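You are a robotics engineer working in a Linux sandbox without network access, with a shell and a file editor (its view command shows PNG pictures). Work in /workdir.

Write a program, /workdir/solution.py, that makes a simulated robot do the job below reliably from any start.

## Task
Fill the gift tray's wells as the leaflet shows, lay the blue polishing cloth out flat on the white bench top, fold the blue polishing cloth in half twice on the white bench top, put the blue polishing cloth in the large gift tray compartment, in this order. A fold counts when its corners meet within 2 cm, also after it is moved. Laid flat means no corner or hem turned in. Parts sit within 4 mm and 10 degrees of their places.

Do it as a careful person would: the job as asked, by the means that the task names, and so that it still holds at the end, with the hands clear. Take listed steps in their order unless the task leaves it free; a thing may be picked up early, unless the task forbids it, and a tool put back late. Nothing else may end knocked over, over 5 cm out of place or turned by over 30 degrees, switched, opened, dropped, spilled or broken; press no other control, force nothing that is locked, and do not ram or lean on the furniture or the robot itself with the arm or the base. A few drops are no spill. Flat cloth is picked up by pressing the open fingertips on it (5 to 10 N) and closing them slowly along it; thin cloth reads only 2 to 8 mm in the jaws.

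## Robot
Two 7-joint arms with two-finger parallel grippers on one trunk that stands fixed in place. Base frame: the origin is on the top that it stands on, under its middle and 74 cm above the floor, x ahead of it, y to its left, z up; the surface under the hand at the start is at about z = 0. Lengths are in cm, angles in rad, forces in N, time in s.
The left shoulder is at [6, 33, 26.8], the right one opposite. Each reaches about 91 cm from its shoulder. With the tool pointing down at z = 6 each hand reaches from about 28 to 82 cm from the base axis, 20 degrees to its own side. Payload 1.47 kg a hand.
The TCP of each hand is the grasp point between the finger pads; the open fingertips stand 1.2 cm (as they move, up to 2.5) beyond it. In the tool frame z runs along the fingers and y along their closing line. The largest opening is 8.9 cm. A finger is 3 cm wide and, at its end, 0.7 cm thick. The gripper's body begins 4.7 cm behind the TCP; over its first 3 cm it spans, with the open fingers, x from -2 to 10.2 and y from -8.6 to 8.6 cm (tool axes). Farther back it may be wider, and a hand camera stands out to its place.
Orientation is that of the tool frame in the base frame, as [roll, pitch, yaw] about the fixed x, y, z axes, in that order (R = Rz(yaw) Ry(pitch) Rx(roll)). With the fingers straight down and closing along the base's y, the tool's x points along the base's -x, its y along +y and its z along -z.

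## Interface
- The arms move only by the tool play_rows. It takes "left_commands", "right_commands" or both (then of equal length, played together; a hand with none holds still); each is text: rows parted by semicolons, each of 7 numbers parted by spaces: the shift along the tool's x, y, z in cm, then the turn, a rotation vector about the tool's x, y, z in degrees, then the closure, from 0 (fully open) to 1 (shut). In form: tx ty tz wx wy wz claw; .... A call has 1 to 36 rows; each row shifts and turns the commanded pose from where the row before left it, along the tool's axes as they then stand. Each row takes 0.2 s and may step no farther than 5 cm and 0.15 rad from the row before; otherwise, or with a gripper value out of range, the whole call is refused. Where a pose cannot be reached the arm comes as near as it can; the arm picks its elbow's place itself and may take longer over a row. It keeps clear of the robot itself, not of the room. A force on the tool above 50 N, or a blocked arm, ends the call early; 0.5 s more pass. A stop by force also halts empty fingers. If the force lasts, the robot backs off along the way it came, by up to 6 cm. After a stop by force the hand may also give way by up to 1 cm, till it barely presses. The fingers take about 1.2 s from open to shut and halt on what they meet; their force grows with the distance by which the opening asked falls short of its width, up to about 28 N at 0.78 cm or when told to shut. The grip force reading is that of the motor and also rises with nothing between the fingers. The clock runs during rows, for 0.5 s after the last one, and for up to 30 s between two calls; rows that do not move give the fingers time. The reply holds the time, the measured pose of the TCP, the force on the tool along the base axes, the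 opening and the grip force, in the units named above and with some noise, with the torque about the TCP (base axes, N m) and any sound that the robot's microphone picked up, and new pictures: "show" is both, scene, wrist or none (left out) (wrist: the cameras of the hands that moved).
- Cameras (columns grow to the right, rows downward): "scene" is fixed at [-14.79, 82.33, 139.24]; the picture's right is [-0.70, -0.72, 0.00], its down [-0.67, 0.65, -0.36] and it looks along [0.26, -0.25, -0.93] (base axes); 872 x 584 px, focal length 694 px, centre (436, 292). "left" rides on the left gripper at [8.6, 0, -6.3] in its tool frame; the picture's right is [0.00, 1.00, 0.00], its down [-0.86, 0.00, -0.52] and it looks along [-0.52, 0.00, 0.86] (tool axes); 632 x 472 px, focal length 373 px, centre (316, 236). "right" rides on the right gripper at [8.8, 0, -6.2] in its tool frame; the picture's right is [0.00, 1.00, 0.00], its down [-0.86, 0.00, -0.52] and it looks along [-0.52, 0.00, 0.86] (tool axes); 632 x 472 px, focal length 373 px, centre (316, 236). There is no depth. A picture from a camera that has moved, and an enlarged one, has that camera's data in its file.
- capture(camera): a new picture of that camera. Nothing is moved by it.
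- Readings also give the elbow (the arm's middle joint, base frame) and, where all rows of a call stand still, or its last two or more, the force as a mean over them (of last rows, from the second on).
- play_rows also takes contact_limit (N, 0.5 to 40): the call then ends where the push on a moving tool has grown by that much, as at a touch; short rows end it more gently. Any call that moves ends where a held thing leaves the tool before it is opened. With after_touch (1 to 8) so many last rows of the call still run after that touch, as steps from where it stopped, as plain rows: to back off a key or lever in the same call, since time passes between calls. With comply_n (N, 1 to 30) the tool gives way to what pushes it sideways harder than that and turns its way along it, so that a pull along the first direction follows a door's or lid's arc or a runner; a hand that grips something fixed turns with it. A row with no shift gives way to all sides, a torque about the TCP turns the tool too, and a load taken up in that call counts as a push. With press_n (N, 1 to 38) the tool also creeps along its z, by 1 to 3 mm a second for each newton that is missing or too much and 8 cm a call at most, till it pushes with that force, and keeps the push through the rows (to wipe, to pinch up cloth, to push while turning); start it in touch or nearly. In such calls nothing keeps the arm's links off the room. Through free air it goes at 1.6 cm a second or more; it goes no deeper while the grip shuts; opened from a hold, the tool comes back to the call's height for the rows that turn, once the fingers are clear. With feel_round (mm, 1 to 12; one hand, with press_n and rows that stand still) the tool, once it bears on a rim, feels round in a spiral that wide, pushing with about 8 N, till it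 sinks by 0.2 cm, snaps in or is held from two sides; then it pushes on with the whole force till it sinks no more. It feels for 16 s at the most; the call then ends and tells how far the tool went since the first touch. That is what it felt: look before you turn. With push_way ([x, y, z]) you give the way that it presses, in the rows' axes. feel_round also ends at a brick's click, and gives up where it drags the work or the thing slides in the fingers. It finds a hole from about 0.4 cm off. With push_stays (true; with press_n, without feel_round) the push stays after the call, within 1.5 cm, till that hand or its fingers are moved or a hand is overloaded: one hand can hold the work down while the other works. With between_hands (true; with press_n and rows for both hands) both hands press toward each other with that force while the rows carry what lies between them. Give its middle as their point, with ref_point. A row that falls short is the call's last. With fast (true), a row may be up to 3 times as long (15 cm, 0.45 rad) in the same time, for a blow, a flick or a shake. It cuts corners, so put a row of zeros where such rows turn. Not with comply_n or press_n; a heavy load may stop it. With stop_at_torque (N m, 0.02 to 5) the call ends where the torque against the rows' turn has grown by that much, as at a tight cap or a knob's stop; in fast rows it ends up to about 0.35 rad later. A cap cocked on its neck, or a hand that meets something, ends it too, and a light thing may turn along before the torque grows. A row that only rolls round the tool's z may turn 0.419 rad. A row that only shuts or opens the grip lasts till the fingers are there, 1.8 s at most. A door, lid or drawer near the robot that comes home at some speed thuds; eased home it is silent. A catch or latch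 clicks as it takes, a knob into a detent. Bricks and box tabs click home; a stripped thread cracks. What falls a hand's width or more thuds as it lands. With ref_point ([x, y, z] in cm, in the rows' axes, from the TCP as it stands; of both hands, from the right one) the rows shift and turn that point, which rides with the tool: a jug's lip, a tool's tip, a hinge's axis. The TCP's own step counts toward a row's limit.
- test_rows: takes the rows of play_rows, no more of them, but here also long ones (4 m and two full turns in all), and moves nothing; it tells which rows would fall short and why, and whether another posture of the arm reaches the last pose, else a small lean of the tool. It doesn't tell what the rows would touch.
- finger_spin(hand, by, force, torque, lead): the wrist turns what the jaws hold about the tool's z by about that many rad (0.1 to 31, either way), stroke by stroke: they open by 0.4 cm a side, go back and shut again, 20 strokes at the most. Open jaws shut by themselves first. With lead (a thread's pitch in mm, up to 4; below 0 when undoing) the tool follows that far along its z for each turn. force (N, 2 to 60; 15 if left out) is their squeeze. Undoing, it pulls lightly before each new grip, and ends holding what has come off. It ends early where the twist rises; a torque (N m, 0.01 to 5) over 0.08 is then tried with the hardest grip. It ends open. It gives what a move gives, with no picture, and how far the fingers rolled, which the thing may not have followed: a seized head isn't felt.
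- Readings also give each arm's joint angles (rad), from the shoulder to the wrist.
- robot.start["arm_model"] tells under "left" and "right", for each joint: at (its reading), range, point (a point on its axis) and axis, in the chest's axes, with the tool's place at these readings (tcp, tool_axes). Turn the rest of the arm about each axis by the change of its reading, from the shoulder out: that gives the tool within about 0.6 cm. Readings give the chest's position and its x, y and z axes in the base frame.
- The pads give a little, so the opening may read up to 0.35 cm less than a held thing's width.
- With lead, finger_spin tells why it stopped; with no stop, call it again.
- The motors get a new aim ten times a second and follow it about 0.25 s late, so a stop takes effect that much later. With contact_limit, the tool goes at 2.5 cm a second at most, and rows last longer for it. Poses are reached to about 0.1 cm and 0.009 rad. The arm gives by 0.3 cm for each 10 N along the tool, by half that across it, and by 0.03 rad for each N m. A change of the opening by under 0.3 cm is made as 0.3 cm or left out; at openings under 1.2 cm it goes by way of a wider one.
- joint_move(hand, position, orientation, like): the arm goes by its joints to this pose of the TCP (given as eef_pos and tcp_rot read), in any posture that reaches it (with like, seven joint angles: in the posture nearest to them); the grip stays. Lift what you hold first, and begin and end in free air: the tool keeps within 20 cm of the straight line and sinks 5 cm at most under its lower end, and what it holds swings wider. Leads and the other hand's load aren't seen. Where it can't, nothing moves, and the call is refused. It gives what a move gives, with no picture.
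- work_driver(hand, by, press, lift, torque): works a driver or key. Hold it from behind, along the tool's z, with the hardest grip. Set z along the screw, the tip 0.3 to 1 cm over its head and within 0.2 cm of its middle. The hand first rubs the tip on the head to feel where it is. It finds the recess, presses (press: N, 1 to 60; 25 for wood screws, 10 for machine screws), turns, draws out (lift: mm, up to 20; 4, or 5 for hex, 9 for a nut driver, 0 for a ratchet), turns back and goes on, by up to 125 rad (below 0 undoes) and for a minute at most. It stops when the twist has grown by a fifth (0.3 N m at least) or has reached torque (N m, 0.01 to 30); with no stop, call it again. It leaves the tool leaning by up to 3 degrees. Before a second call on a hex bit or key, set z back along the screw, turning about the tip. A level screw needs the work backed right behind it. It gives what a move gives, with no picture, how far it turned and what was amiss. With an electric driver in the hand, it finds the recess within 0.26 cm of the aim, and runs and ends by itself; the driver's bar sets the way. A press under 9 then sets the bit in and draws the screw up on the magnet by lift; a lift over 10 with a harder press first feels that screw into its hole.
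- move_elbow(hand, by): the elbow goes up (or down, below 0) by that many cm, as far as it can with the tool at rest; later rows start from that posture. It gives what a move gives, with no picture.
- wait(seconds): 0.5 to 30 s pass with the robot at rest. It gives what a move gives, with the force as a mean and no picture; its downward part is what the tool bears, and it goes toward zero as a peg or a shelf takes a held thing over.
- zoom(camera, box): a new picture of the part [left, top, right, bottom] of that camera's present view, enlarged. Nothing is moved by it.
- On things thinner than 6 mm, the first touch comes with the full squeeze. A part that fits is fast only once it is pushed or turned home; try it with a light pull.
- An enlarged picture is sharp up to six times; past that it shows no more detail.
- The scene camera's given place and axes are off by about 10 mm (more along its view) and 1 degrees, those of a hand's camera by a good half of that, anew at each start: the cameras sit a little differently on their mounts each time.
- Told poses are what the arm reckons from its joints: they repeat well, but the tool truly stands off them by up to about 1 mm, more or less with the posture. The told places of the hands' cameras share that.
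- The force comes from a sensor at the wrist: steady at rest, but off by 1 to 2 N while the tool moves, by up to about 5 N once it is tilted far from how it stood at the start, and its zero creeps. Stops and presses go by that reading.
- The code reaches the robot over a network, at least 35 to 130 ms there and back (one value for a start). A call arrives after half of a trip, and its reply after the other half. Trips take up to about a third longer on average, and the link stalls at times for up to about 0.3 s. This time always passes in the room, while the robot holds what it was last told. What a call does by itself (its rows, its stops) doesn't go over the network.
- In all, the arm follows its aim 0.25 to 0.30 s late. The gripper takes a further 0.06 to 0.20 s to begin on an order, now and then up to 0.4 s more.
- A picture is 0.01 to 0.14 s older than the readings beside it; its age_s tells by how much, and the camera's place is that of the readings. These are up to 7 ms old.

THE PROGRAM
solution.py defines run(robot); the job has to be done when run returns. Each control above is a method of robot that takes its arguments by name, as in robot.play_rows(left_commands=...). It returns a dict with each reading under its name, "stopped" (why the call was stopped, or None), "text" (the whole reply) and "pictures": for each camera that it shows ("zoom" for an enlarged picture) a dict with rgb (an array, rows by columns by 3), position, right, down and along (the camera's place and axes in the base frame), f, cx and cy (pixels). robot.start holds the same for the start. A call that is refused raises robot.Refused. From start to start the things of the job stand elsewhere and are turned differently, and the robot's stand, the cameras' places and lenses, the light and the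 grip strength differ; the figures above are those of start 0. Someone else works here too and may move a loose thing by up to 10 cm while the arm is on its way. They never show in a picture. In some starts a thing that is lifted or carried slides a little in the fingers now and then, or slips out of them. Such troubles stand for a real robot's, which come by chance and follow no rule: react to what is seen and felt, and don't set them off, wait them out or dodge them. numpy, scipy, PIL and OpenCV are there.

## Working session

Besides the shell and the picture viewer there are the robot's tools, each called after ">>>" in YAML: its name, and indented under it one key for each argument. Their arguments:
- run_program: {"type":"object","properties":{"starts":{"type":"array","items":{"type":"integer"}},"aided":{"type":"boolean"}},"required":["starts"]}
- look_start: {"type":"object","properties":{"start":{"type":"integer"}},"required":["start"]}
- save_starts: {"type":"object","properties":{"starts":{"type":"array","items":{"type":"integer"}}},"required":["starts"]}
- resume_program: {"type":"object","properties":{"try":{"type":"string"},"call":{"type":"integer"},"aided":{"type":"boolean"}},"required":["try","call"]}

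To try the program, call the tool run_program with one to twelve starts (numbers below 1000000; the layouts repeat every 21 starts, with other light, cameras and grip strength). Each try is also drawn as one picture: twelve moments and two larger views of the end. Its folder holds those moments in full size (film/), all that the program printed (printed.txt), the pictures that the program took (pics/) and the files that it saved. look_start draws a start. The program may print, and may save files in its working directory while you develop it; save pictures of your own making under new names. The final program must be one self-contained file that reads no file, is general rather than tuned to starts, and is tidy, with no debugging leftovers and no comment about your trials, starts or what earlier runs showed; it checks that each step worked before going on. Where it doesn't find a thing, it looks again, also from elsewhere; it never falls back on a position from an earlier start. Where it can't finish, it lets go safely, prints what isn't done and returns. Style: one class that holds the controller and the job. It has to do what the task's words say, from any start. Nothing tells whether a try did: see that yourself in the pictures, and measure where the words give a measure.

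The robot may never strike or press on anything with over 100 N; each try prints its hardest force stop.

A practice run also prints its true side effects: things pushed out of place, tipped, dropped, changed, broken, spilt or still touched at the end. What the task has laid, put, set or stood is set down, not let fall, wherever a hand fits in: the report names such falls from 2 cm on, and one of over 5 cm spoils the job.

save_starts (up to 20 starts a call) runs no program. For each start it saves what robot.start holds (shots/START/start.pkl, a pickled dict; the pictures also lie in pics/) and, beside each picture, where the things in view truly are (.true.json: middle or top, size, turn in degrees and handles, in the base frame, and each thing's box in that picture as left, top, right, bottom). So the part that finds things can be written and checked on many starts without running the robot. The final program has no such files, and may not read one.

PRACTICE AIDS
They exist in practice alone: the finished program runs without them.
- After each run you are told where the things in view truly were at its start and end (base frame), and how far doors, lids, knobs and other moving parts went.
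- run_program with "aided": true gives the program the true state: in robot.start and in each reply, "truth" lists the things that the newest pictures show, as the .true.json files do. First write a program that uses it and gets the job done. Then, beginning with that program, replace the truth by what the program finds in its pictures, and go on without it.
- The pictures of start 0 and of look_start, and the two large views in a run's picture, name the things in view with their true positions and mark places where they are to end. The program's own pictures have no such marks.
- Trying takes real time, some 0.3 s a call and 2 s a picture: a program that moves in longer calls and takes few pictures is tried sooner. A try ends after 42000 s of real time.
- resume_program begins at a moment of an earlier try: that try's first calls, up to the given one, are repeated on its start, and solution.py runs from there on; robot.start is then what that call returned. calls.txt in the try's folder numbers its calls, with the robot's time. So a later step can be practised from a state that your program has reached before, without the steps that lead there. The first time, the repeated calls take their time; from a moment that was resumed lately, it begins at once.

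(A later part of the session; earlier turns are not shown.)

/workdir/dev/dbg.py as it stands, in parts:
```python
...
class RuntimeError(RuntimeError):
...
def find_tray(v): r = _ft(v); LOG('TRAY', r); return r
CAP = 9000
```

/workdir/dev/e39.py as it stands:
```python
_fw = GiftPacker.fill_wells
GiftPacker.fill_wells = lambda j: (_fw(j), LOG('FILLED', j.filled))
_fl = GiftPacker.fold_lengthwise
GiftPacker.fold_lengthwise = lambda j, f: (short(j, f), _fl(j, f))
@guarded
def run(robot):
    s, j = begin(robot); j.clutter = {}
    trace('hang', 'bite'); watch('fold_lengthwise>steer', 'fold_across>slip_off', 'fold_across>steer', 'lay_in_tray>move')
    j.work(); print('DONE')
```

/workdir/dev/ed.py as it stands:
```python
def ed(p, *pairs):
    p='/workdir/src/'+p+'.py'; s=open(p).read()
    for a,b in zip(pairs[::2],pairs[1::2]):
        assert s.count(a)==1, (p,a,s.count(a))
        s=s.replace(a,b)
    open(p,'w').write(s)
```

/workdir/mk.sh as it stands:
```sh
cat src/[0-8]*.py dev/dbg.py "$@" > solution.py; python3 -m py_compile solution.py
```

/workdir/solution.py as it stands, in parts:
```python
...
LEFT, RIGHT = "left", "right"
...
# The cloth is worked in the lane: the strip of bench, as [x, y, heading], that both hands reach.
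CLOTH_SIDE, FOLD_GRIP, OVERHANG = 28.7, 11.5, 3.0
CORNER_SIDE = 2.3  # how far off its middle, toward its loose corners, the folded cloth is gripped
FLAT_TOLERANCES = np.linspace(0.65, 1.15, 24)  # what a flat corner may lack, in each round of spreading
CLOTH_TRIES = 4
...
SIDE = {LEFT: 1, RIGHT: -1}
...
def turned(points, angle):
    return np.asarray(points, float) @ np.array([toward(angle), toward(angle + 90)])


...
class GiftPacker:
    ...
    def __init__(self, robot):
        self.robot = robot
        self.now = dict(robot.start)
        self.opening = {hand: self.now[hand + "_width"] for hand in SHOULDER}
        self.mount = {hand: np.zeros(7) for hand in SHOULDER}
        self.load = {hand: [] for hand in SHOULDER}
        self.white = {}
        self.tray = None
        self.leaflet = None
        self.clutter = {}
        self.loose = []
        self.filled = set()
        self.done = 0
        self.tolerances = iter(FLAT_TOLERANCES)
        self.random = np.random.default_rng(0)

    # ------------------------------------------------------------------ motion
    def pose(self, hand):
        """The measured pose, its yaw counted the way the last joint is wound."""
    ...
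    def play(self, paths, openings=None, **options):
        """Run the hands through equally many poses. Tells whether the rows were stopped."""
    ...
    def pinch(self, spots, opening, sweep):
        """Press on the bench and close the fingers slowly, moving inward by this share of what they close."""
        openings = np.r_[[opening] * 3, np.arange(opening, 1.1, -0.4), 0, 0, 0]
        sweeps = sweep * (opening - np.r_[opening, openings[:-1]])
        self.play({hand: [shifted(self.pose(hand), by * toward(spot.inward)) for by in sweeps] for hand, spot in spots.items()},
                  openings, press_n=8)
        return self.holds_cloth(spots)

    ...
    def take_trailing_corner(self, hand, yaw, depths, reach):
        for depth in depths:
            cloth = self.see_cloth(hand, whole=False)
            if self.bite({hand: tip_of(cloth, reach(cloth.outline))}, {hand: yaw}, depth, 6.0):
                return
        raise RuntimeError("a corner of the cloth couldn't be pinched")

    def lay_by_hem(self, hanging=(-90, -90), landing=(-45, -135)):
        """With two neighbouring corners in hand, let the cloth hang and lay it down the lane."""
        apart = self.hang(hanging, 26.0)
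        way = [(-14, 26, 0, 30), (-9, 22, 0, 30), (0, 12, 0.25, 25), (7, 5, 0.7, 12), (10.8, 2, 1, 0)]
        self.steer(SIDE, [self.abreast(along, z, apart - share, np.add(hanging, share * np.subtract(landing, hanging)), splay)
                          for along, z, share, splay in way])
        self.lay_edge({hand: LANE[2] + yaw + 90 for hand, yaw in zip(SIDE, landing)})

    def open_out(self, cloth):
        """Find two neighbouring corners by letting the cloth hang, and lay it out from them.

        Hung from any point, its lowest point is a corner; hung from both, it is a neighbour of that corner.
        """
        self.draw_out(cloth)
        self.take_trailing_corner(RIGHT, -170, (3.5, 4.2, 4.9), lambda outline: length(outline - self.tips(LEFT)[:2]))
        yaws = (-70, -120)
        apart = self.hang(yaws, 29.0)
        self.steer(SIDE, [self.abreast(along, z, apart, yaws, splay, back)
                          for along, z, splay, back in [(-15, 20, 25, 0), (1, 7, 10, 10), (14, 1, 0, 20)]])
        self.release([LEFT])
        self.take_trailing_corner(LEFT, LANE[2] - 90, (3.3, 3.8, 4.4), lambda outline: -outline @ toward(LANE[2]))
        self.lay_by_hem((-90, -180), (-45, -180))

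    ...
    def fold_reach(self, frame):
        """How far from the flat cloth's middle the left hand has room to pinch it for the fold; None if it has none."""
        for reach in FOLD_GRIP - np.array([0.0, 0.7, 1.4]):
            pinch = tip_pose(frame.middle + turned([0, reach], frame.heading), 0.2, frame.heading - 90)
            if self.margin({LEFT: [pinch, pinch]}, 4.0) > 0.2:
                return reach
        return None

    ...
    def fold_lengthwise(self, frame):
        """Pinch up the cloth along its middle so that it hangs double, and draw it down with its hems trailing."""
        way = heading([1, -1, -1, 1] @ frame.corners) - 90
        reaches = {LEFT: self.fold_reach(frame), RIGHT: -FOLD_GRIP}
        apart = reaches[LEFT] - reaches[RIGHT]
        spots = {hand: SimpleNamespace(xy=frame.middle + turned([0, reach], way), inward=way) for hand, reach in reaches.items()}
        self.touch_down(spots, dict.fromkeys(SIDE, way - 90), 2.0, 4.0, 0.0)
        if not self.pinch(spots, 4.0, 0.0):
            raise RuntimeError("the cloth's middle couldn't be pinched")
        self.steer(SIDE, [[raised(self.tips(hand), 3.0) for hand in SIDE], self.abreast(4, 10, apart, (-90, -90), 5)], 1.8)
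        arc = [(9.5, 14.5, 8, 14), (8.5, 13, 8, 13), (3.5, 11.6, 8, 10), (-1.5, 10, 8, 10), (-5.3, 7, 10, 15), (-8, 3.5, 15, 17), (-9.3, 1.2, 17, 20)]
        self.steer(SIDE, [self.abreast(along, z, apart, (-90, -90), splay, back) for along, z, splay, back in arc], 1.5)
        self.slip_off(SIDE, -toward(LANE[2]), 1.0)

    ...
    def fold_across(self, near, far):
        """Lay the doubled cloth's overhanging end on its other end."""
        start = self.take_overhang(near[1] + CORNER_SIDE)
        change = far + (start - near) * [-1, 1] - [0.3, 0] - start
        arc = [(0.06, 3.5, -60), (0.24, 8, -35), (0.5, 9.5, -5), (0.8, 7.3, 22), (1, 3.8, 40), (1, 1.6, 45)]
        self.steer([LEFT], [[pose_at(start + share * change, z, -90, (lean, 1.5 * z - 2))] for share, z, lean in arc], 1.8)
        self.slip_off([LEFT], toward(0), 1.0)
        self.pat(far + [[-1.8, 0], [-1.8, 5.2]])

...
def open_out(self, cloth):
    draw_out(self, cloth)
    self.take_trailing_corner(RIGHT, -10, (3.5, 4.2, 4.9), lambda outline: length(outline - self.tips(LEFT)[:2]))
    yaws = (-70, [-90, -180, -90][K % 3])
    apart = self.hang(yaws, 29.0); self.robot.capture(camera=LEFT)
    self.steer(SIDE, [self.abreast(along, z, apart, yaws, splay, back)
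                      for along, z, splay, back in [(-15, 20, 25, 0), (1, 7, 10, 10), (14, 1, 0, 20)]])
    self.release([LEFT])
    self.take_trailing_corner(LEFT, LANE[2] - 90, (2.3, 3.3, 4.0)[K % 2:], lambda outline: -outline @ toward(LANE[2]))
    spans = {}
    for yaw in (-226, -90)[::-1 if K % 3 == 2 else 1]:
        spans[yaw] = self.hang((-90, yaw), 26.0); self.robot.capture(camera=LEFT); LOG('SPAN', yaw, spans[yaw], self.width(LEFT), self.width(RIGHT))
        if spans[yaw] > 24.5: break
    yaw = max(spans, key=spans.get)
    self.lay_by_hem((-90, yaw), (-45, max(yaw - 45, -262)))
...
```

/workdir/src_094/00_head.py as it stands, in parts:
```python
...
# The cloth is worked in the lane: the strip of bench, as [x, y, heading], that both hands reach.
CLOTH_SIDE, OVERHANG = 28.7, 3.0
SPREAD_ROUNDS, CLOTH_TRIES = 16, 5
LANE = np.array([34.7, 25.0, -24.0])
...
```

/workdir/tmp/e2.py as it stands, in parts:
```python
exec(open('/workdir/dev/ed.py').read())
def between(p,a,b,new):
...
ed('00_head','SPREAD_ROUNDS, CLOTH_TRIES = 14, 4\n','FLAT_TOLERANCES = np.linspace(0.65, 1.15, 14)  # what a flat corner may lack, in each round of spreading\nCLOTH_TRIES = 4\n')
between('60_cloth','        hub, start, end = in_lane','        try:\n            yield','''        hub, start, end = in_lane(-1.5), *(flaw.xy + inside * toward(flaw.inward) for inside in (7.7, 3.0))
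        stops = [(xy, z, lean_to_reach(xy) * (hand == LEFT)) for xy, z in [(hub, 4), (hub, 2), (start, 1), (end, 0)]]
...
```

```bash
cd /workdir && python3 - <<'EOF'
exec(open('dev/ed.py').read())
ed('00_head', 'np.linspace(0.65, 1.15, 24)', 'np.interp(range(28), [0, 18, 27], [0.65, 0.8, 1.3])')
ed('60_cloth', 'take_trailing_corner(RIGHT, -170,', 'take_trailing_corner(RIGHT, -10,', 'yaws = (-70, -120)', 'yaws = (-70, -160)',
 'self.lay_by_hem((-90, -180), (-45, -180))', 'self.lay_by_hem((-90, -215), (-45, -235))',
 '''        for reach in FOLD_GRIP - np.array([0.0, 0.7, 1.4]):''', '''        for reach in self.fold_grips[0] - np.array([0.0, 0.7, 1.4]):''')
ed('00_head', 'CLOTH_SIDE, FOLD_GRIP, OVERHANG = 28.7, 11.5, 3.0', 'CLOTH_SIDE, OVERHANG = 28.7, 3.0\nFOLD_GRIPS = [11.5, 9.5]  # how far from the flat cloth\'s middle the hands pinch it, and where they try next')
ed('30_core', '        self.tolerances = iter(FLAT_TOLERANCES)\n', '        self.tolerances = iter(FLAT_TOLERANCES)\n        self.fold_grips = list(FOLD_GRIPS)\n')
ed('70_fold', 'RIGHT: -FOLD_GRIP}', 'RIGHT: -self.fold_grips[0]}', 'turned([0, reach], way), inward=way)', 'turned([0.17, reach], way), inward=way)',
'''        if not self.pinch(spots, 4.0, 0.0):
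            raise RuntimeError("the cloth's middle couldn't be pinched")
''','''        if not self.pinch(spots, 4.0, 0.0) or max(map(self.width, SIDE)) > 0.38:
            self.play({hand: [self.pose(hand)] * 14 for hand in SIDE}, np.linspace(0.0, 5.0, 14).clip(1.3, 4.4), press_n=8)
            self.fold_grips.reverse()
            raise RuntimeError("the cloth's middle couldn't be pinched into a single pleat")
''', '- [0.3, 0] - start', '- [0.65, 0] - start')
EOF
sed -i 's/^CAP = 9000/CAP = 6000/' dev/dbg.py; sh mk.sh dev/e39.py; python3 -m pyflakes solution.py | head
```

```text
python3.13: No module named pyflakes
```

>>> run_program:
  starts: [75,76,77,78,79,80,81,82,83,84,85,86]
  aided: true

```text
start 75: the program ran to its end; ended at 1385 s after 697 calls; force stops 0; side effects: none; picture: runs/105_start75/film.png
truly, at the start (base frame, cm): gift tray middle [14.8, 70.1, 1.1], turned -89.0 degrees; napkin ring middle [46.3, 39.4, 1.4], turned -96.0 degrees; thimble middle [34.2, 31.3, 1.4], turned -99.0 degrees; napkin ring middle [29.3, 53.7, 1.4], turned -64.0 degrees; pill pot middle [37.3, 43.7, 1.6], turned -57.0 degrees; polish phial middle [38.7, 61.4, 2.6], turned -96.0 degrees; brooch mount middle [22.2, 87.4, 1.3], turned -58.0 degrees; blue polishing cloth middle [19.5, 44.7, 1.6], its own corners [[13.7, 49.4, 0.1], [9.6, 43.4, 1.0], [29.2, 41.0, 0.1], [22.7, 53.4, 0.1]], 26% lying open; white bench top top [29.6, 19.2, 0.0], turned -90.0 degrees; large gift tray compartment top [8.6, 70.0, 0.4], turned -89.0 degrees; yellow t-shirt middle [19.9, -7.1, 3.2], its own corners (two of the hem, then the upper outer ends) [[12.0, -7.5, 0.1], [19.2, -6.7, 0.1], [24.8, -16.9, 0.1], [14.4, 0.6, 0.1]], the middle of its top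 edge [28.3, -9.3, 0.5], 20% lying open
truly, at the end (base frame, cm): gift tray middle [14.8, 70.1, 1.1], turned -89.0 degrees; napkin ring middle [21.5, 63.7, 1.9], turned -115.0 degrees; thimble middle [21.5, 70.2, 1.9], turned -113.0 degrees; napkin ring middle [21.4, 76.5, 1.9], turned -79.0 degrees; pill pot middle [27.4, 76.6, 2.1], turned -146.0 degrees; polish phial middle [27.6, 70.2, 3.1], turned -96.0 degrees; brooch mount middle [27.5, 63.8, 1.8], turned -89.0 degrees; blue polishing cloth middle [7.3, 70.2, 1.0], its own corners [[12.5, 77.9, 0.6], [13.3, 77.3, 1.3], [13.3, 77.8, 1.2], [13.9, 77.2, 0.6]], 26% lying open; white bench top top [29.6, 19.2, 0.0], turned -90.0 degrees; large gift tray compartment top [8.6, 70.0, 0.4], turned -89.0 degrees; yellow t-shirt middle [19.9, -7.1, 3.2], its own corners (two of the hem, then the upper outer ends) [[12.0, -7.5, 0.1], [19.2, -6.7, 0.1], [24.8, -16.9, 0.1], [14.4, 0.6, 0.1]], the middle of its top edge [28.3, -9.3, 0.5], 20% lying open; leaflet middle [52.6, 72.5, 13.3], turned -91.0 degrees
DONE

start 76: the program ran to its end; ended at 1085 s after 540 calls; force stops 0; side effects: none; picture: runs/105_start76/film.png
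truly, at the start (base frame, cm): gift tray middle [22.8, 80.4, 1.1], turned -95.0 degrees; napkin ring middle [29.4, 58.1, 1.4], turned -91.0 degrees; thimble middle [32.0, 25.1, 1.4], turned -76.0 degrees; napkin ring middle [34.8, 64.9, 1.4], turned -70.0 degrees; pill pot middle [42.9, 38.7, 1.6], turned -109.0 degrees; polish phial middle [43.1, 45.4, 2.6], turned -81.0 degrees; brooch mount middle [11.8, 95.6, 1.3], turned -85.0 degrees; blue polishing cloth middle [19.5, 44.7, 1.6], its own corners [[13.6, 49.4, 0.1], [9.6, 43.4, 1.0], [29.2, 41.0, 0.1], [22.7, 53.4, 0.1]], 26% lying open; white bench top top [29.6, 19.2, 0.0], turned -90.0 degrees; large gift tray compartment top [16.6, 80.9, 0.4], turned -95.0 degrees; yellow t-shirt middle [19.9, -7.1, 3.2], its own corners (two of the hem, then the upper outer ends) [[12.0, -7.5, 0.1], [19.2, -6.7, 0.1], [24.8, -16.9, 0.1], [14.4, 0.6, 0.1]], the middle of its top edge [28.3, -9.3, 0.5], 20% lying open
truly, at the end (base frame, cm): gift tray middle [22.8, 80.4, 1.1], turned -95.0 degrees; napkin ring middle [28.9, 73.5, 1.9], turned -106.0 degrees; thimble middle [29.4, 79.9, 1.9], turned -90.0 degrees; napkin ring middle [29.9, 86.2, 1.9], turned -78.0 degrees; pill pot middle [35.9, 85.8, 2.1], turned 147.0 degrees; polish phial middle [35.5, 79.4, 3.1], turned -81.0 degrees; brooch mount middle [34.9, 73.0, 1.8], turned -95.0 degrees; blue polishing cloth middle [15.2, 81.4, 0.8], its own corners [[21.7, 88.9, 1.1], [21.2, 88.7, 0.8], [21.1, 88.1, 1.7], [21.7, 88.3, 1.9]], 26% lying open; white bench top top [29.6, 19.2, 0.0], turned -90.0 degrees; large gift tray compartment top [16.6, 80.9, 0.4], turned -95.0 degrees; yellow t-shirt middle [19.9, -7.1, 3.2], its own corners (two of the hem, then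 the upper outer ends) [[12.0, -7.5, 0.1], [19.2, -6.7, 0.1], [24.8, -16.9, 0.1], [14.4, 0.6, 0.1]], the middle of its top edge [28.3, -9.3, 0.5], 20% lying open; leaflet middle [52.1, 73.4, 13.3], turned -92.0 degrees
DONE

start 77: the program ran to its end; ended at 354 s after 206 calls; force stops 0; side effects: none; picture: runs/105_start77/film.png
truly, at the start (base frame, cm): gift tray middle [14.9, 71.1, 1.1], turned -92.0 degrees; napkin ring middle [36.1, 49.4, 1.4], turned -109.0 degrees; thimble middle [30.4, 24.3, 1.4], turned -89.0 degrees; napkin ring middle [36.3, 67.4, 1.4], turned -83.0 degrees; pill pot middle [30.3, 31.7, 1.6], turned -124.0 degrees; polish phial middle [35.7, 58.0, 2.6], turned -80.0 degrees; brooch mount middle [3.9, 86.7, 1.3], turned -104.0 degrees; blue polishing cloth middle [19.5, 44.7, 1.6], its own corners [[13.6, 49.4, 0.1], [9.6, 43.4, 1.0], [29.2, 41.0, 0.1], [22.7, 53.4, 0.1]], 26% lying open; white bench top top [29.6, 19.2, 0.0], turned -90.0 degrees; large gift tray compartment top [8.7, 71.3, 0.4], turned -92.0 degrees; yellow t-shirt middle [19.9, -7.1, 3.2], its own corners (two of the hem, then the upper outer ends) [[12.0, -7.5, 0.1], [19.2, -6.7, 0.1], [24.8, -16.9, 0.1], [14.4, 0.6, 0.1]], the middle of its top edge [28.3, -9.3, 0.5], 20% lying open
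truly, at the end (base frame, cm): gift tray middle [15.0, 71.0, 1.1], turned -92.0 degrees; napkin ring middle [21.8, 77.2, 1.9], turned -124.0 degrees; thimble middle [21.6, 70.8, 1.9], turned -104.0 degrees; napkin ring middle [21.4, 64.4, 1.9], turned -98.0 degrees; pill pot middle [27.9, 77.0, 2.1], turned -124.0 degrees; polish phial middle [27.6, 70.6, 3.1], turned -80.0 degrees; brooch mount middle [27.5, 64.2, 1.8], turned -92.0 degrees; blue polishing cloth middle [45.9, 17.8, 1.1], its own corners [[42.1, 8.9, 2.0], [41.6, 7.3, 0.1], [51.6, 33.2, 0.1], [34.7, 19.2, 0.2]], 31% lying open; white bench top top [29.6, 19.2, 0.0], turned -90.0 degrees; large gift tray compartment top [8.7, 71.3, 0.4], turned -92.0 degrees; yellow t-shirt middle [19.9, -7.1, 3.2], its own corners (two of the hem, then the upper outer ends) [[12.0, -7.5, 0.1], [19.2, -6.7, 0.1], [24.8, -16.9, 0.1], [14.4, 0.6, 0.1]], the middle of its top edge [28.3, -9.3, 0.5], 20% lying open; leaflet middle [51.5, 63.0, 13.3], turned -90.0 degrees
FAIL RuntimeError('no clear way for the left hand')

start 78: the program ran to its end; ended at 443 s after 307 calls; force stops 0; side effects: none; picture: runs/105_start78/film.png
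truly, at the start (base frame, cm): gift tray middle [16.4, 70.4, 1.1], turned -87.0 degrees; napkin ring middle [34.5, 51.3, 1.4], turned -61.0 degrees; thimble middle [36.1, 44.8, 1.4], turned -70.0 degrees; napkin ring middle [38.1, 69.9, 1.4], turned -86.0 degrees; pill pot middle [26.1, 32.1, 1.6], turned -68.0 degrees; polish phial middle [37.9, 59.2, 2.6], turned -89.0 degrees; brooch mount middle [9.2, 94.3, 1.3], turned -89.0 degrees; blue polishing cloth middle [19.5, 44.7, 1.6], its own corners [[13.7, 49.4, 0.1], [9.6, 43.4, 1.0], [29.2, 41.0, 0.1], [22.7, 53.4, 0.1]], 26% lying open; white bench top top [29.6, 19.2, 0.0], turned -90.0 degrees; large gift tray compartment top [10.1, 70.1, 0.4], turned -87.0 degrees; yellow t-shirt middle [19.9, -7.1, 3.2], its own corners (two of the hem, then the upper outer ends) [[12.0, -7.5, 0.1], [19.2, -6.7, 0.1], [24.8, -16.9, 0.1], [14.4, 0.6, 0.1]], the middle of its top edge [28.3, -9.3, 0.5], 20% lying open
truly, at the end (base frame, cm): gift tray middle [16.4, 70.5, 1.1], turned -87.0 degrees; thimble middle [22.9, 70.7, 1.9], turned -71.0 degrees; napkin ring middle [21.1, 63.1, 3.3], turned -114.0 degrees; polish phial middle [29.0, 71.1, 3.1], turned -89.0 degrees; brooch mount middle [29.4, 64.7, 1.8], turned -87.0 degrees; blue polishing cloth middle [19.5, 44.7, 1.6], its own corners [[13.7, 49.4, 0.1], [9.6, 43.4, 1.0], [29.2, 41.0, 0.1], [22.7, 53.4, 0.1]], 26% lying open; white bench top top [29.6, 19.2, 0.0], turned -90.0 degrees; large gift tray compartment top [10.1, 70.2, 0.4], turned -87.0 degrees; yellow t-shirt middle [19.9, -7.1, 3.2], its own corners (two of the hem, then the upper outer ends) [[12.0, -7.5, 0.1], [19.2, -6.7, 0.1], [24.8, -16.9, 0.1], [14.4, 0.6, 0.1]], the middle of its top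 edge [28.3, -9.3, 0.5], 20% lying open; leaflet middle [52.1, 72.1, 13.3], turned -88.0 degrees
FAIL RuntimeError("the ring couldn't be seated")

start 79: the program ran to its end; ended at 939 s after 502 calls; force stops 0; side effects: none; picture: runs/105_start79/film.png
truly, at the start (base frame, cm): gift tray middle [16.3, 73.0, 1.1], turned -93.0 degrees; napkin ring middle [37.4, 50.3, 1.4], turned -74.0 degrees; thimble middle [35.0, 39.5, 1.4], turned -111.0 degrees; napkin ring middle [25.9, 58.0, 1.4], turned -98.0 degrees; pill pot middle [29.4, 51.1, 1.6], turned -95.0 degrees; polish phial middle [38.1, 60.3, 2.6], turned -76.0 degrees; brooch mount middle [20.4, 88.4, 1.3], turned -129.0 degrees; blue polishing cloth middle [19.5, 44.7, 1.6], its own corners [[13.6, 49.4, 0.1], [9.6, 43.4, 1.0], [29.2, 41.0, 0.1], [22.7, 53.4, 0.1]], 26% lying open; white bench top top [29.6, 19.2, 0.0], turned -90.0 degrees; large gift tray compartment top [10.0, 73.3, 0.4], turned -93.0 degrees; yellow t-shirt middle [19.9, -7.1, 3.2], its own corners (two of the hem, then the upper outer ends) [[12.0, -7.5, 0.1], [19.2, -6.7, 0.1], [24.8, -16.9, 0.1], [14.4, 0.6, 0.1]], the middle of its top edge [28.3, -9.3, 0.5], 20% lying open
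truly, at the end (base frame, cm): gift tray middle [16.4, 72.9, 1.1], turned -94.0 degrees; napkin ring middle [22.6, 66.1, 1.9], turned -74.0 degrees; thimble middle [22.9, 72.5, 1.9], turned -126.0 degrees; napkin ring middle [23.4, 78.9, 1.9], turned -128.0 degrees; pill pot middle [29.4, 78.6, 2.1], turned 58.0 degrees; polish phial middle [29.0, 72.2, 3.1], turned -76.0 degrees; brooch mount middle [28.6, 65.7, 1.8], turned -93.0 degrees; blue polishing cloth middle [8.7, 73.6, 0.8], its own corners [[15.6, 81.1, 1.0], [14.5, 80.8, 0.9], [14.6, 80.3, 1.8], [15.7, 80.3, 1.4]], 27% lying open; white bench top top [29.6, 19.2, 0.0], turned -90.0 degrees; large gift tray compartment top [10.1, 73.3, 0.4], turned -94.0 degrees; yellow t-shirt middle [19.9, -7.1, 3.2], its own corners (two of the hem, then the upper outer ends) [[12.0, -7.5, 0.1], [19.2, -6.7, 0.1], [24.8, -16.9, 0.1], [14.4, 0.6, 0.1]], the middle of its top edge [28.3, -9.3, 0.5], 20% lying open; leaflet middle [51.7, 71.3, 13.3], turned -92.0 degrees
DONE

start 80: the program ran to its end; ended at 1113 s after 538 calls; force stops 0; side effects: none; picture: runs/105_start80/film.png
truly, at the start (base frame, cm): gift tray middle [15.7, 76.9, 1.1], turned -93.0 degrees; napkin ring middle [45.7, 46.1, 1.4], turned -96.0 degrees; thimble middle [33.5, 24.6, 1.4], turned -91.0 degrees; napkin ring middle [30.7, 56.6, 1.4], turned -63.0 degrees; pill pot middle [37.7, 43.9, 1.6], turned -99.0 degrees; polish phial middle [39.3, 59.9, 2.6], turned -77.0 degrees; brooch mount middle [25.5, 94.2, 1.3], turned -112.0 degrees; blue polishing cloth middle [19.5, 44.7, 1.6], its own corners [[13.7, 49.4, 0.1], [9.6, 43.4, 1.0], [29.2, 41.0, 0.1], [22.7, 53.4, 0.1]], 26% lying open; white bench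 top top [29.6, 19.2, 0.0], turned -90.0 degrees; large gift tray compartment top [9.5, 77.3, 0.4], turned -93.0 degrees; yellow t-shirt middle [19.9, -7.1, 3.2], its own corners (two of the hem, then the upper outer ends) [[12.0, -7.5, 0.1], [19.2, -6.7, 0.1], [24.8, -16.9, 0.1], [14.4, 0.6, 0.1]], the middle of its top edge [28.3, -9.3, 0.5], 20% lying open
truly, at the end (base frame, cm): gift tray middle [15.8, 76.9, 1.1], turned -93.0 degrees; napkin ring middle [22.1, 70.2, 1.9], turned -95.0 degrees; thimble middle [22.3, 76.6, 1.9], turned -106.0 degrees; napkin ring middle [22.8, 83.0, 1.9], turned -78.0 degrees; pill pot middle [28.8, 82.7, 2.1], turned 156.0 degrees; polish phial middle [28.5, 76.4, 3.1], turned -77.0 degrees; brooch mount middle [28.2, 69.9, 1.8], turned -93.0 degrees; blue polishing cloth middle [8.5, 77.5, 0.8], its own corners [[14.9, 85.4, 0.8], [15.2, 84.4, 1.1], [14.7, 84.5, 1.1], [14.5, 84.8, 0.7]], 27% lying open; white bench top top [29.6, 19.2, 0.0], turned -90.0 degrees; large gift tray compartment top [9.5, 77.3, 0.4], turned -93.0 degrees; yellow t-shirt middle [19.9, -7.1, 3.2], its own corners (two of the hem, then the upper outer ends) [[12.0, -7.5, 0.1], [19.2, -6.7, 0.1], [24.8, -16.9, 0.1], [14.4, 0.6, 0.1]], the middle of its top edge [28.3, -9.3, 0.5], 20% lying open; leaflet middle [52.7, 74.1, 13.3], turned -91.0 degrees
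DONE

start 81: the program ran to its end; ended at 706 s after 365 calls; force stops 0; side effects: none; picture: runs/105_start81/film.png
truly, at the start (base frame, cm): gift tray middle [14.7, 68.6, 1.1], turned -81.0 degrees; napkin ring middle [48.5, 38.5, 1.4], turned -78.0 degrees; thimble middle [37.7, 27.0, 1.4], turned -66.0 degrees; napkin ring middle [36.2, 68.7, 1.4], turned -73.0 degrees; pill pot middle [38.9, 44.3, 1.6], turned -122.0 degrees; polish phial middle [30.5, 49.9, 2.6], turned -78.0 degrees; brooch mount middle [13.7, 90.0, 1.3], turned -102.0 degrees; blue polishing cloth middle [19.5, 44.7, 1.6], its own corners [[13.7, 49.4, 0.1], [9.6, 43.4, 1.0], [29.2, 41.0, 0.1], [22.7, 53.4, 0.1]], 26% lying open; white bench top top [29.6, 19.2, 0.0], turned -90.0 degrees; large gift tray compartment top [8.5, 67.6, 0.4], turned -81.0 degrees; yellow t-shirt middle [19.9, -7.1, 3.2], its own corners (two of the hem, then the upper outer ends) [[12.0, -7.5, 0.1], [19.2, -6.7, 0.1], [24.8, -16.9, 0.1], [14.4, 0.6, 0.1]], the middle of its top edge [28.3, -9.3, 0.5], 20% lying open
truly, at the end (base frame, cm): gift tray middle [14.7, 68.6, 1.1], turned -81.0 degrees; napkin ring middle [22.2, 63.3, 1.9], turned -77.0 degrees; thimble middle [21.2, 69.6, 1.9], turned -66.0 degrees; napkin ring middle [20.3, 75.9, 1.9], turned -103.0 degrees; pill pot middle [26.3, 76.8, 2.1], turned 179.0 degrees; polish phial middle [27.3, 70.6, 3.1], turned -64.0 degrees; brooch mount middle [28.2, 64.2, 1.8], turned -81.0 degrees; blue polishing cloth middle [7.3, 68.3, 1.1], its own corners [[12.4, 76.7, 0.6], [10.3, 76.8, 0.6], [12.2, 76.6, 1.5], [12.2, 76.5, 1.2]], 26% lying open; white bench top top [29.6, 19.2, 0.0], turned -90.0 degrees; large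 gift tray compartment top [8.5, 67.6, 0.4], turned -81.0 degrees; yellow t-shirt middle [19.9, -7.1, 3.2], its own corners (two of the hem, then the upper outer ends) [[12.0, -7.5, 0.1], [19.2, -6.7, 0.1], [24.8, -16.9, 0.1], [14.4, 0.6, 0.1]], the middle of its top edge [28.3, -9.3, 0.5], 20% lying open; leaflet middle [50.6, 73.0, 13.3], turned -89.0 degrees
DONE

start 82: the program ran to its end; ended at 720 s after 379 calls; force stops 0; side effects: none; picture: runs/105_start82/film.png
truly, at the start (base frame, cm): gift tray middle [13.9, 77.6, 1.1], turned -82.0 degrees; napkin ring middle [33.3, 50.1, 1.4], turned -52.0 degrees; thimble middle [39.2, 33.8, 1.4], turned -88.0 degrees; napkin ring middle [39.5, 66.6, 1.4], turned -102.0 degrees; pill pot middle [33.7, 42.8, 1.6], turned -66.0 degrees; polish phial middle [32.5, 59.2, 2.6], turned -77.0 degrees; brooch mount middle [19.9, 95.6, 1.3], turned -92.0 degrees; blue polishing cloth middle [19.5, 44.7, 1.6], its own corners [[13.6, 49.4, 0.1], [9.6, 43.4, 1.0], [29.2, 41.0, 0.1], [22.7, 53.4, 0.1]], 26% lying open; white bench top top [29.6, 19.2, 0.0], turned -90.0 degrees; large gift tray compartment top [7.7, 76.7, 0.4], turned -82.0 degrees; yellow t-shirt middle [19.9, -7.1, 3.2], its own corners (two of the hem, then the upper outer ends) [[12.0, -7.5, 0.1], [19.2, -6.7, 0.1], [24.8, -16.9, 0.1], [14.4, 0.6, 0.1]], the middle of its top edge [28.3, -9.3, 0.5], 20% lying open
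truly, at the end (base frame, cm): gift tray middle [13.9, 77.6, 1.1], turned -82.0 degrees; napkin ring middle [19.4, 85.0, 1.9], turned -67.0 degrees; thimble middle [20.4, 78.6, 1.9], turned -88.0 degrees; napkin ring middle [21.3, 72.3, 1.9], turned -86.0 degrees; pill pot middle [25.5, 85.8, 2.1], turned -110.0 degrees; polish phial middle [26.5, 79.5, 3.1], turned -77.0 degrees; brooch mount middle [27.4, 73.1, 1.8], turned -81.0 degrees; blue polishing cloth middle [6.0, 77.1, 1.0], its own corners [[11.0, 85.2, 0.6], [9.8, 84.8, 0.6], [11.0, 85.3, 1.2], [11.1, 85.4, 1.1]], 25% lying open; white bench top top [29.6, 19.2, 0.0], turned -90.0 degrees; large gift tray compartment top [7.7, 76.7, 0.4], turned -82.0 degrees; yellow t-shirt middle [19.9, -7.1, 3.2], its own corners (two of the hem, then the upper outer ends) [[12.0, -7.5, 0.1], [19.2, -6.7, 0.1], [24.8, -16.9, 0.1], [14.4, 0.6, 0.1]], the middle of its top edge [28.3, -9.3, 0.5], 20% lying open; leaflet middle [53.1, 68.1, 13.3], turned -90.0 degrees
DONE

start 83: the program ran to its end; ended at 238 s after 160 calls; force stops 0; side effects: none; picture: runs/105_start83/film.png
truly, at the start (base frame, cm): gift tray middle [17.0, 71.0, 1.1], turned -91.0 degrees; napkin ring middle [44.6, 38.6, 1.4], turned -110.0 degrees; thimble middle [30.4, 31.5, 1.4], turned -62.0 degrees; napkin ring middle [38.3, 68.1, 1.4], turned -80.0 degrees; pill pot middle [34.0, 41.2, 1.6], turned -107.0 degrees; polish phial middle [31.7, 53.7, 2.6], turned -107.0 degrees; brooch mount middle [21.4, 89.5, 1.3], turned -82.0 degrees; blue polishing cloth middle [19.5, 44.7, 1.6], its own corners [[13.6, 49.4, 0.1], [9.6, 43.4, 1.0], [29.2, 41.0, 0.1], [22.7, 53.4, 0.1]], 26% lying open; white bench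 top top [29.6, 19.2, 0.0], turned -90.0 degrees; large gift tray compartment top [10.8, 71.0, 0.4], turned -91.0 degrees; yellow t-shirt middle [19.9, -7.1, 3.2], its own corners (two of the hem, then the upper outer ends) [[12.0, -7.5, 0.1], [19.2, -6.7, 0.1], [24.8, -16.9, 0.1], [14.4, 0.6, 0.1]], the middle of its top edge [28.3, -9.3, 0.5], 20% lying open
truly, at the end (base frame, cm): gift tray middle [17.1, 71.0, 1.1], turned -91.0 degrees; napkin ring middle [44.6, 38.6, 1.4], turned -110.0 degrees; napkin ring middle [38.3, 68.1, 1.4], turned -80.0 degrees; pill pot middle [29.8, 77.2, 2.1], turned 178.0 degrees; polish phial middle [29.9, 70.8, 3.1], turned -107.0 degrees; brooch mount middle [29.7, 64.3, 1.8], turned -91.0 degrees; blue polishing cloth middle [19.5, 44.7, 1.6], its own corners [[13.6, 49.4, 0.1], [9.6, 43.4, 1.0], [29.2, 41.0, 0.1], [22.7, 53.4, 0.1]], 26% lying open; large gift tray compartment top [10.8, 71.1, 0.4], turned -91.0 degrees; yellow t-shirt middle [19.9, -7.1, 3.2], its own corners (two of the hem, then the upper outer ends) [[12.0, -7.5, 0.1], [19.2, -6.7, 0.1], [24.8, -16.9, 0.1], [14.4, 0.6, 0.1]], the middle of its top edge [28.3, -9.3, 0.5], 20% lying open; leaflet middle [52.1, 75.0, 13.3], turned -89.0 degrees
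FAIL RuntimeError('no upright thimble was found')

start 84: the program ran to its end; ended at 711 s after 383 calls; force stops 0; side effects: none; picture: runs/105_start84/film.png
truly, at the start (base frame, cm): gift tray middle [23.0, 80.3, 1.1], turned -88.0 degrees; napkin ring middle [45.8, 43.6, 1.4], turned -110.0 degrees; thimble middle [36.8, 26.2, 1.4], turned -66.0 degrees; napkin ring middle [30.0, 62.7, 1.4], turned -126.0 degrees; pill pot middle [29.4, 32.3, 1.6], turned -116.0 degrees; polish phial middle [34.5, 46.4, 2.6], turned -54.0 degrees; brooch mount middle [10.3, 95.4, 1.3], turned -62.0 degrees; blue polishing cloth middle [19.5, 44.7, 1.6], its own corners [[13.6, 49.4, 0.1], [9.6, 43.4, 1.0], [29.2, 41.0, 0.1], [22.7, 53.4, 0.1]], 26% lying open; white bench top top [29.6, 19.2, 0.0], turned -90.0 degrees; large gift tray compartment top [16.8, 80.1, 0.4], turned -88.0 degrees; yellow t-shirt middle [19.9, -7.1, 3.2], its own corners (two of the hem, then the upper outer ends) [[12.0, -7.5, 0.1], [19.2, -6.7, 0.1], [24.8, -16.9, 0.1], [14.4, 0.6, 0.1]], the middle of its top edge [28.3, -9.3, 0.5], 20% lying open
truly, at the end (base frame, cm): gift tray middle [23.0, 80.3, 1.1], turned -88.0 degrees; napkin ring middle [29.8, 74.2, 1.9], turned -110.0 degrees; thimble middle [29.6, 80.5, 1.9], turned -66.0 degrees; napkin ring middle [29.4, 86.9, 1.9], turned -147.0 degrees; pill pot middle [35.4, 87.2, 2.1], turned 167.0 degrees; polish phial middle [35.8, 80.7, 3.1], turned -54.0 degrees; brooch mount middle [35.9, 74.4, 1.8], turned -88.0 degrees; blue polishing cloth middle [15.5, 80.3, 0.8], its own corners [[21.3, 88.3, 0.6], [20.5, 88.4, 0.6], [21.3, 88.0, 1.3], [21.7, 87.8, 1.2]], 26% lying open; white bench top top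 [29.6, 19.2, 0.0], turned -90.0 degrees; large gift tray compartment top [16.8, 80.1, 0.4], turned -88.0 degrees; yellow t-shirt middle [19.9, -7.1, 3.2], its own corners (two of the hem, then the upper outer ends) [[12.0, -7.5, 0.1], [19.2, -6.7, 0.1], [24.8, -16.9, 0.1], [14.4, 0.6, 0.1]], the middle of its top edge [28.3, -9.3, 0.5], 20% lying open; leaflet middle [52.0, 72.1, 13.3], turned -88.0 degrees
DONE

start 85: the program ran to its end; ended at 768 s after 399 calls; force stops 0; side effects: none; picture: runs/105_start85/film.png
truly, at the start (base frame, cm): gift tray middle [14.2, 76.0, 1.1], turned -89.0 degrees; napkin ring middle [31.1, 48.4, 1.4], turned -72.0 degrees; thimble middle [28.2, 27.5, 1.4], turned -91.0 degrees; napkin ring middle [28.0, 58.0, 1.4], turned -84.0 degrees; pill pot middle [35.2, 41.5, 1.6], turned -100.0 degrees; polish phial middle [37.7, 49.7, 2.6], turned -80.0 degrees; brooch mount middle [18.0, 93.5, 1.3], turned -98.0 degrees; blue polishing cloth middle [19.5, 44.7, 1.6], its own corners [[13.7, 49.4, 0.1], [9.6, 43.4, 1.0], [29.2, 41.0, 0.1], [22.7, 53.4, 0.1]], 26% lying open; white bench top top [29.6, 19.2, 0.0], turned -90.0 degrees; large gift tray compartment top [8.0, 75.9, 0.4], turned -89.0 degrees; yellow t-shirt middle [19.9, -7.1, 3.2], its own corners (two of the hem, then the upper outer ends) [[12.0, -7.5, 0.1], [19.2, -6.7, 0.1], [24.8, -16.9, 0.1], [14.4, 0.6, 0.1]], the middle of its top edge [28.3, -9.3, 0.5], 20% lying open
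truly, at the end (base frame, cm): gift tray middle [14.3, 76.0, 1.1], turned -89.0 degrees; napkin ring middle [20.8, 82.6, 1.9], turned -74.0 degrees; thimble middle [20.8, 76.2, 1.9], turned -31.0 degrees; napkin ring middle [21.0, 69.7, 1.9], turned -102.0 degrees; pill pot middle [26.9, 82.7, 2.1], turned 170.0 degrees; polish phial middle [27.0, 76.2, 3.1], turned -77.0 degrees; brooch mount middle [27.0, 69.8, 1.8], turned -89.0 degrees; blue polishing cloth middle [6.7, 76.0, 0.9], its own corners [[13.8, 82.9, 0.6], [11.4, 83.8, 0.6], [12.6, 83.7, 1.3], [12.9, 83.2, 1.3]], 26% lying open; white bench top top [29.6, 19.2, 0.0], turned -90.0 degrees; large gift tray compartment top [8.0, 75.9, 0.4], turned -89.0 degrees; yellow t-shirt middle [19.9, -7.1, 3.2], its own corners (two of the hem, then the upper outer ends) [[12.0, -7.5, 0.1], [19.2, -6.7, 0.1], [24.8, -16.9, 0.1], [14.4, 0.6, 0.1]], the middle of its top edge [28.3, -9.3, 0.5], 20% lying open; leaflet middle [52.3, 75.8, 13.3], turned -93.0 degrees
DONE

start 86: the program ran to its end; ended at 811 s after 441 calls; force stops 0; side effects: none; picture: runs/105_start86/film.png
truly, at the start (base frame, cm): gift tray middle [16.7, 78.7, 1.1], turned -90.0 degrees; napkin ring middle [36.6, 51.2, 1.4], turned -115.0 degrees; thimble middle [41.9, 33.0, 1.4], turned -81.0 degrees; napkin ring middle [31.8, 61.0, 1.4], turned -109.0 degrees; pill pot middle [33.7, 41.7, 1.6], turned -77.0 degrees; polish phial middle [24.8, 63.9, 2.6], turned -66.0 degrees; brooch mount middle [17.0, 93.6, 1.3], turned -89.0 degrees; blue polishing cloth middle [19.5, 44.7, 1.6], its own corners [[13.7, 49.4, 0.1], [9.6, 43.4, 1.0], [29.2, 41.0, 0.1], [22.7, 53.4, 0.1]], 26% lying open; large gift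 tray compartment top [10.5, 78.7, 0.4], turned -90.0 degrees; yellow t-shirt middle [19.9, -7.1, 3.2], its own corners (two of the hem, then the upper outer ends) [[12.0, -7.5, 0.1], [19.2, -6.7, 0.1], [24.8, -16.9, 0.1], [14.4, 0.6, 0.1]], the middle of its top edge [28.3, -9.3, 0.5], 20% lying open
truly, at the end (base frame, cm): gift tray middle [16.7, 78.7, 1.1], turned -90.0 degrees; napkin ring middle [23.3, 72.2, 1.9], turned -151.0 degrees; thimble middle [23.3, 78.6, 1.9], turned -96.0 degrees; napkin ring middle [23.4, 85.1, 1.9], turned -120.0 degrees; pill pot middle [29.4, 85.1, 2.1], turned -137.0 degrees; polish phial middle [29.4, 78.6, 3.1], turned -66.0 degrees; brooch mount middle [29.4, 72.2, 1.8], turned -91.0 degrees; blue polishing cloth middle [9.5, 78.9, 0.9], its own corners [[16.0, 86.7, 0.8], [14.3, 86.9, 0.6], [15.4, 86.1, 1.2], [15.7, 86.1, 1.2]], 26% lying open; white bench top top [29.6, 19.2, 0.0], turned -90.0 degrees; large gift tray compartment top [10.5, 78.7, 0.4], turned -90.0 degrees; yellow t-shirt middle [19.9, -7.1, 3.2], its own corners (two of the hem, then the upper outer ends) [[12.0, -7.5, 0.1], [19.2, -6.7, 0.1], [24.8, -16.9, 0.1], [14.4, 0.6, 0.1]], the middle of its top edge [28.3, -9.3, 0.5], 20% lying open; leaflet middle [51.7, 72.5, 13.3], turned -93.0 degrees
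DONE
```

```bash
cd /workdir && cp -r src src_105 && ls && wc -l src/* && ls runs 2>/dev/null | tail -15; cat mk.sh
```

```text
__pycache__
dev
l.sh
mk.sh
montage.py
pics
runs
s.sh
shots
solution.py
src
src_077
src_078
src_091
src_094
src_096
src_100
src_101
src_105
start0
tab.py
tmp
v.sh
   75 src/00_head.py
  126 src/10_geom.py
  276 src/20_vis.py
  202 src/30_core.py
   95 src/40_look.py
  237 src/50_parts.py
  344 src/60_cloth.py
  116 src/70_fold.py
   43 src/80_job.py
 1514 total
104_start7
104_start8
104_start9
105_start75
105_start76
105_start77
105_start78
105_start79
105_start80
105_start81
105_start82
105_start83
105_start84
105_start85
105_start86
cat src/[0-8]*.py dev/dbg.py "$@" > solution.py; python3 -m py_compile solution.py
```

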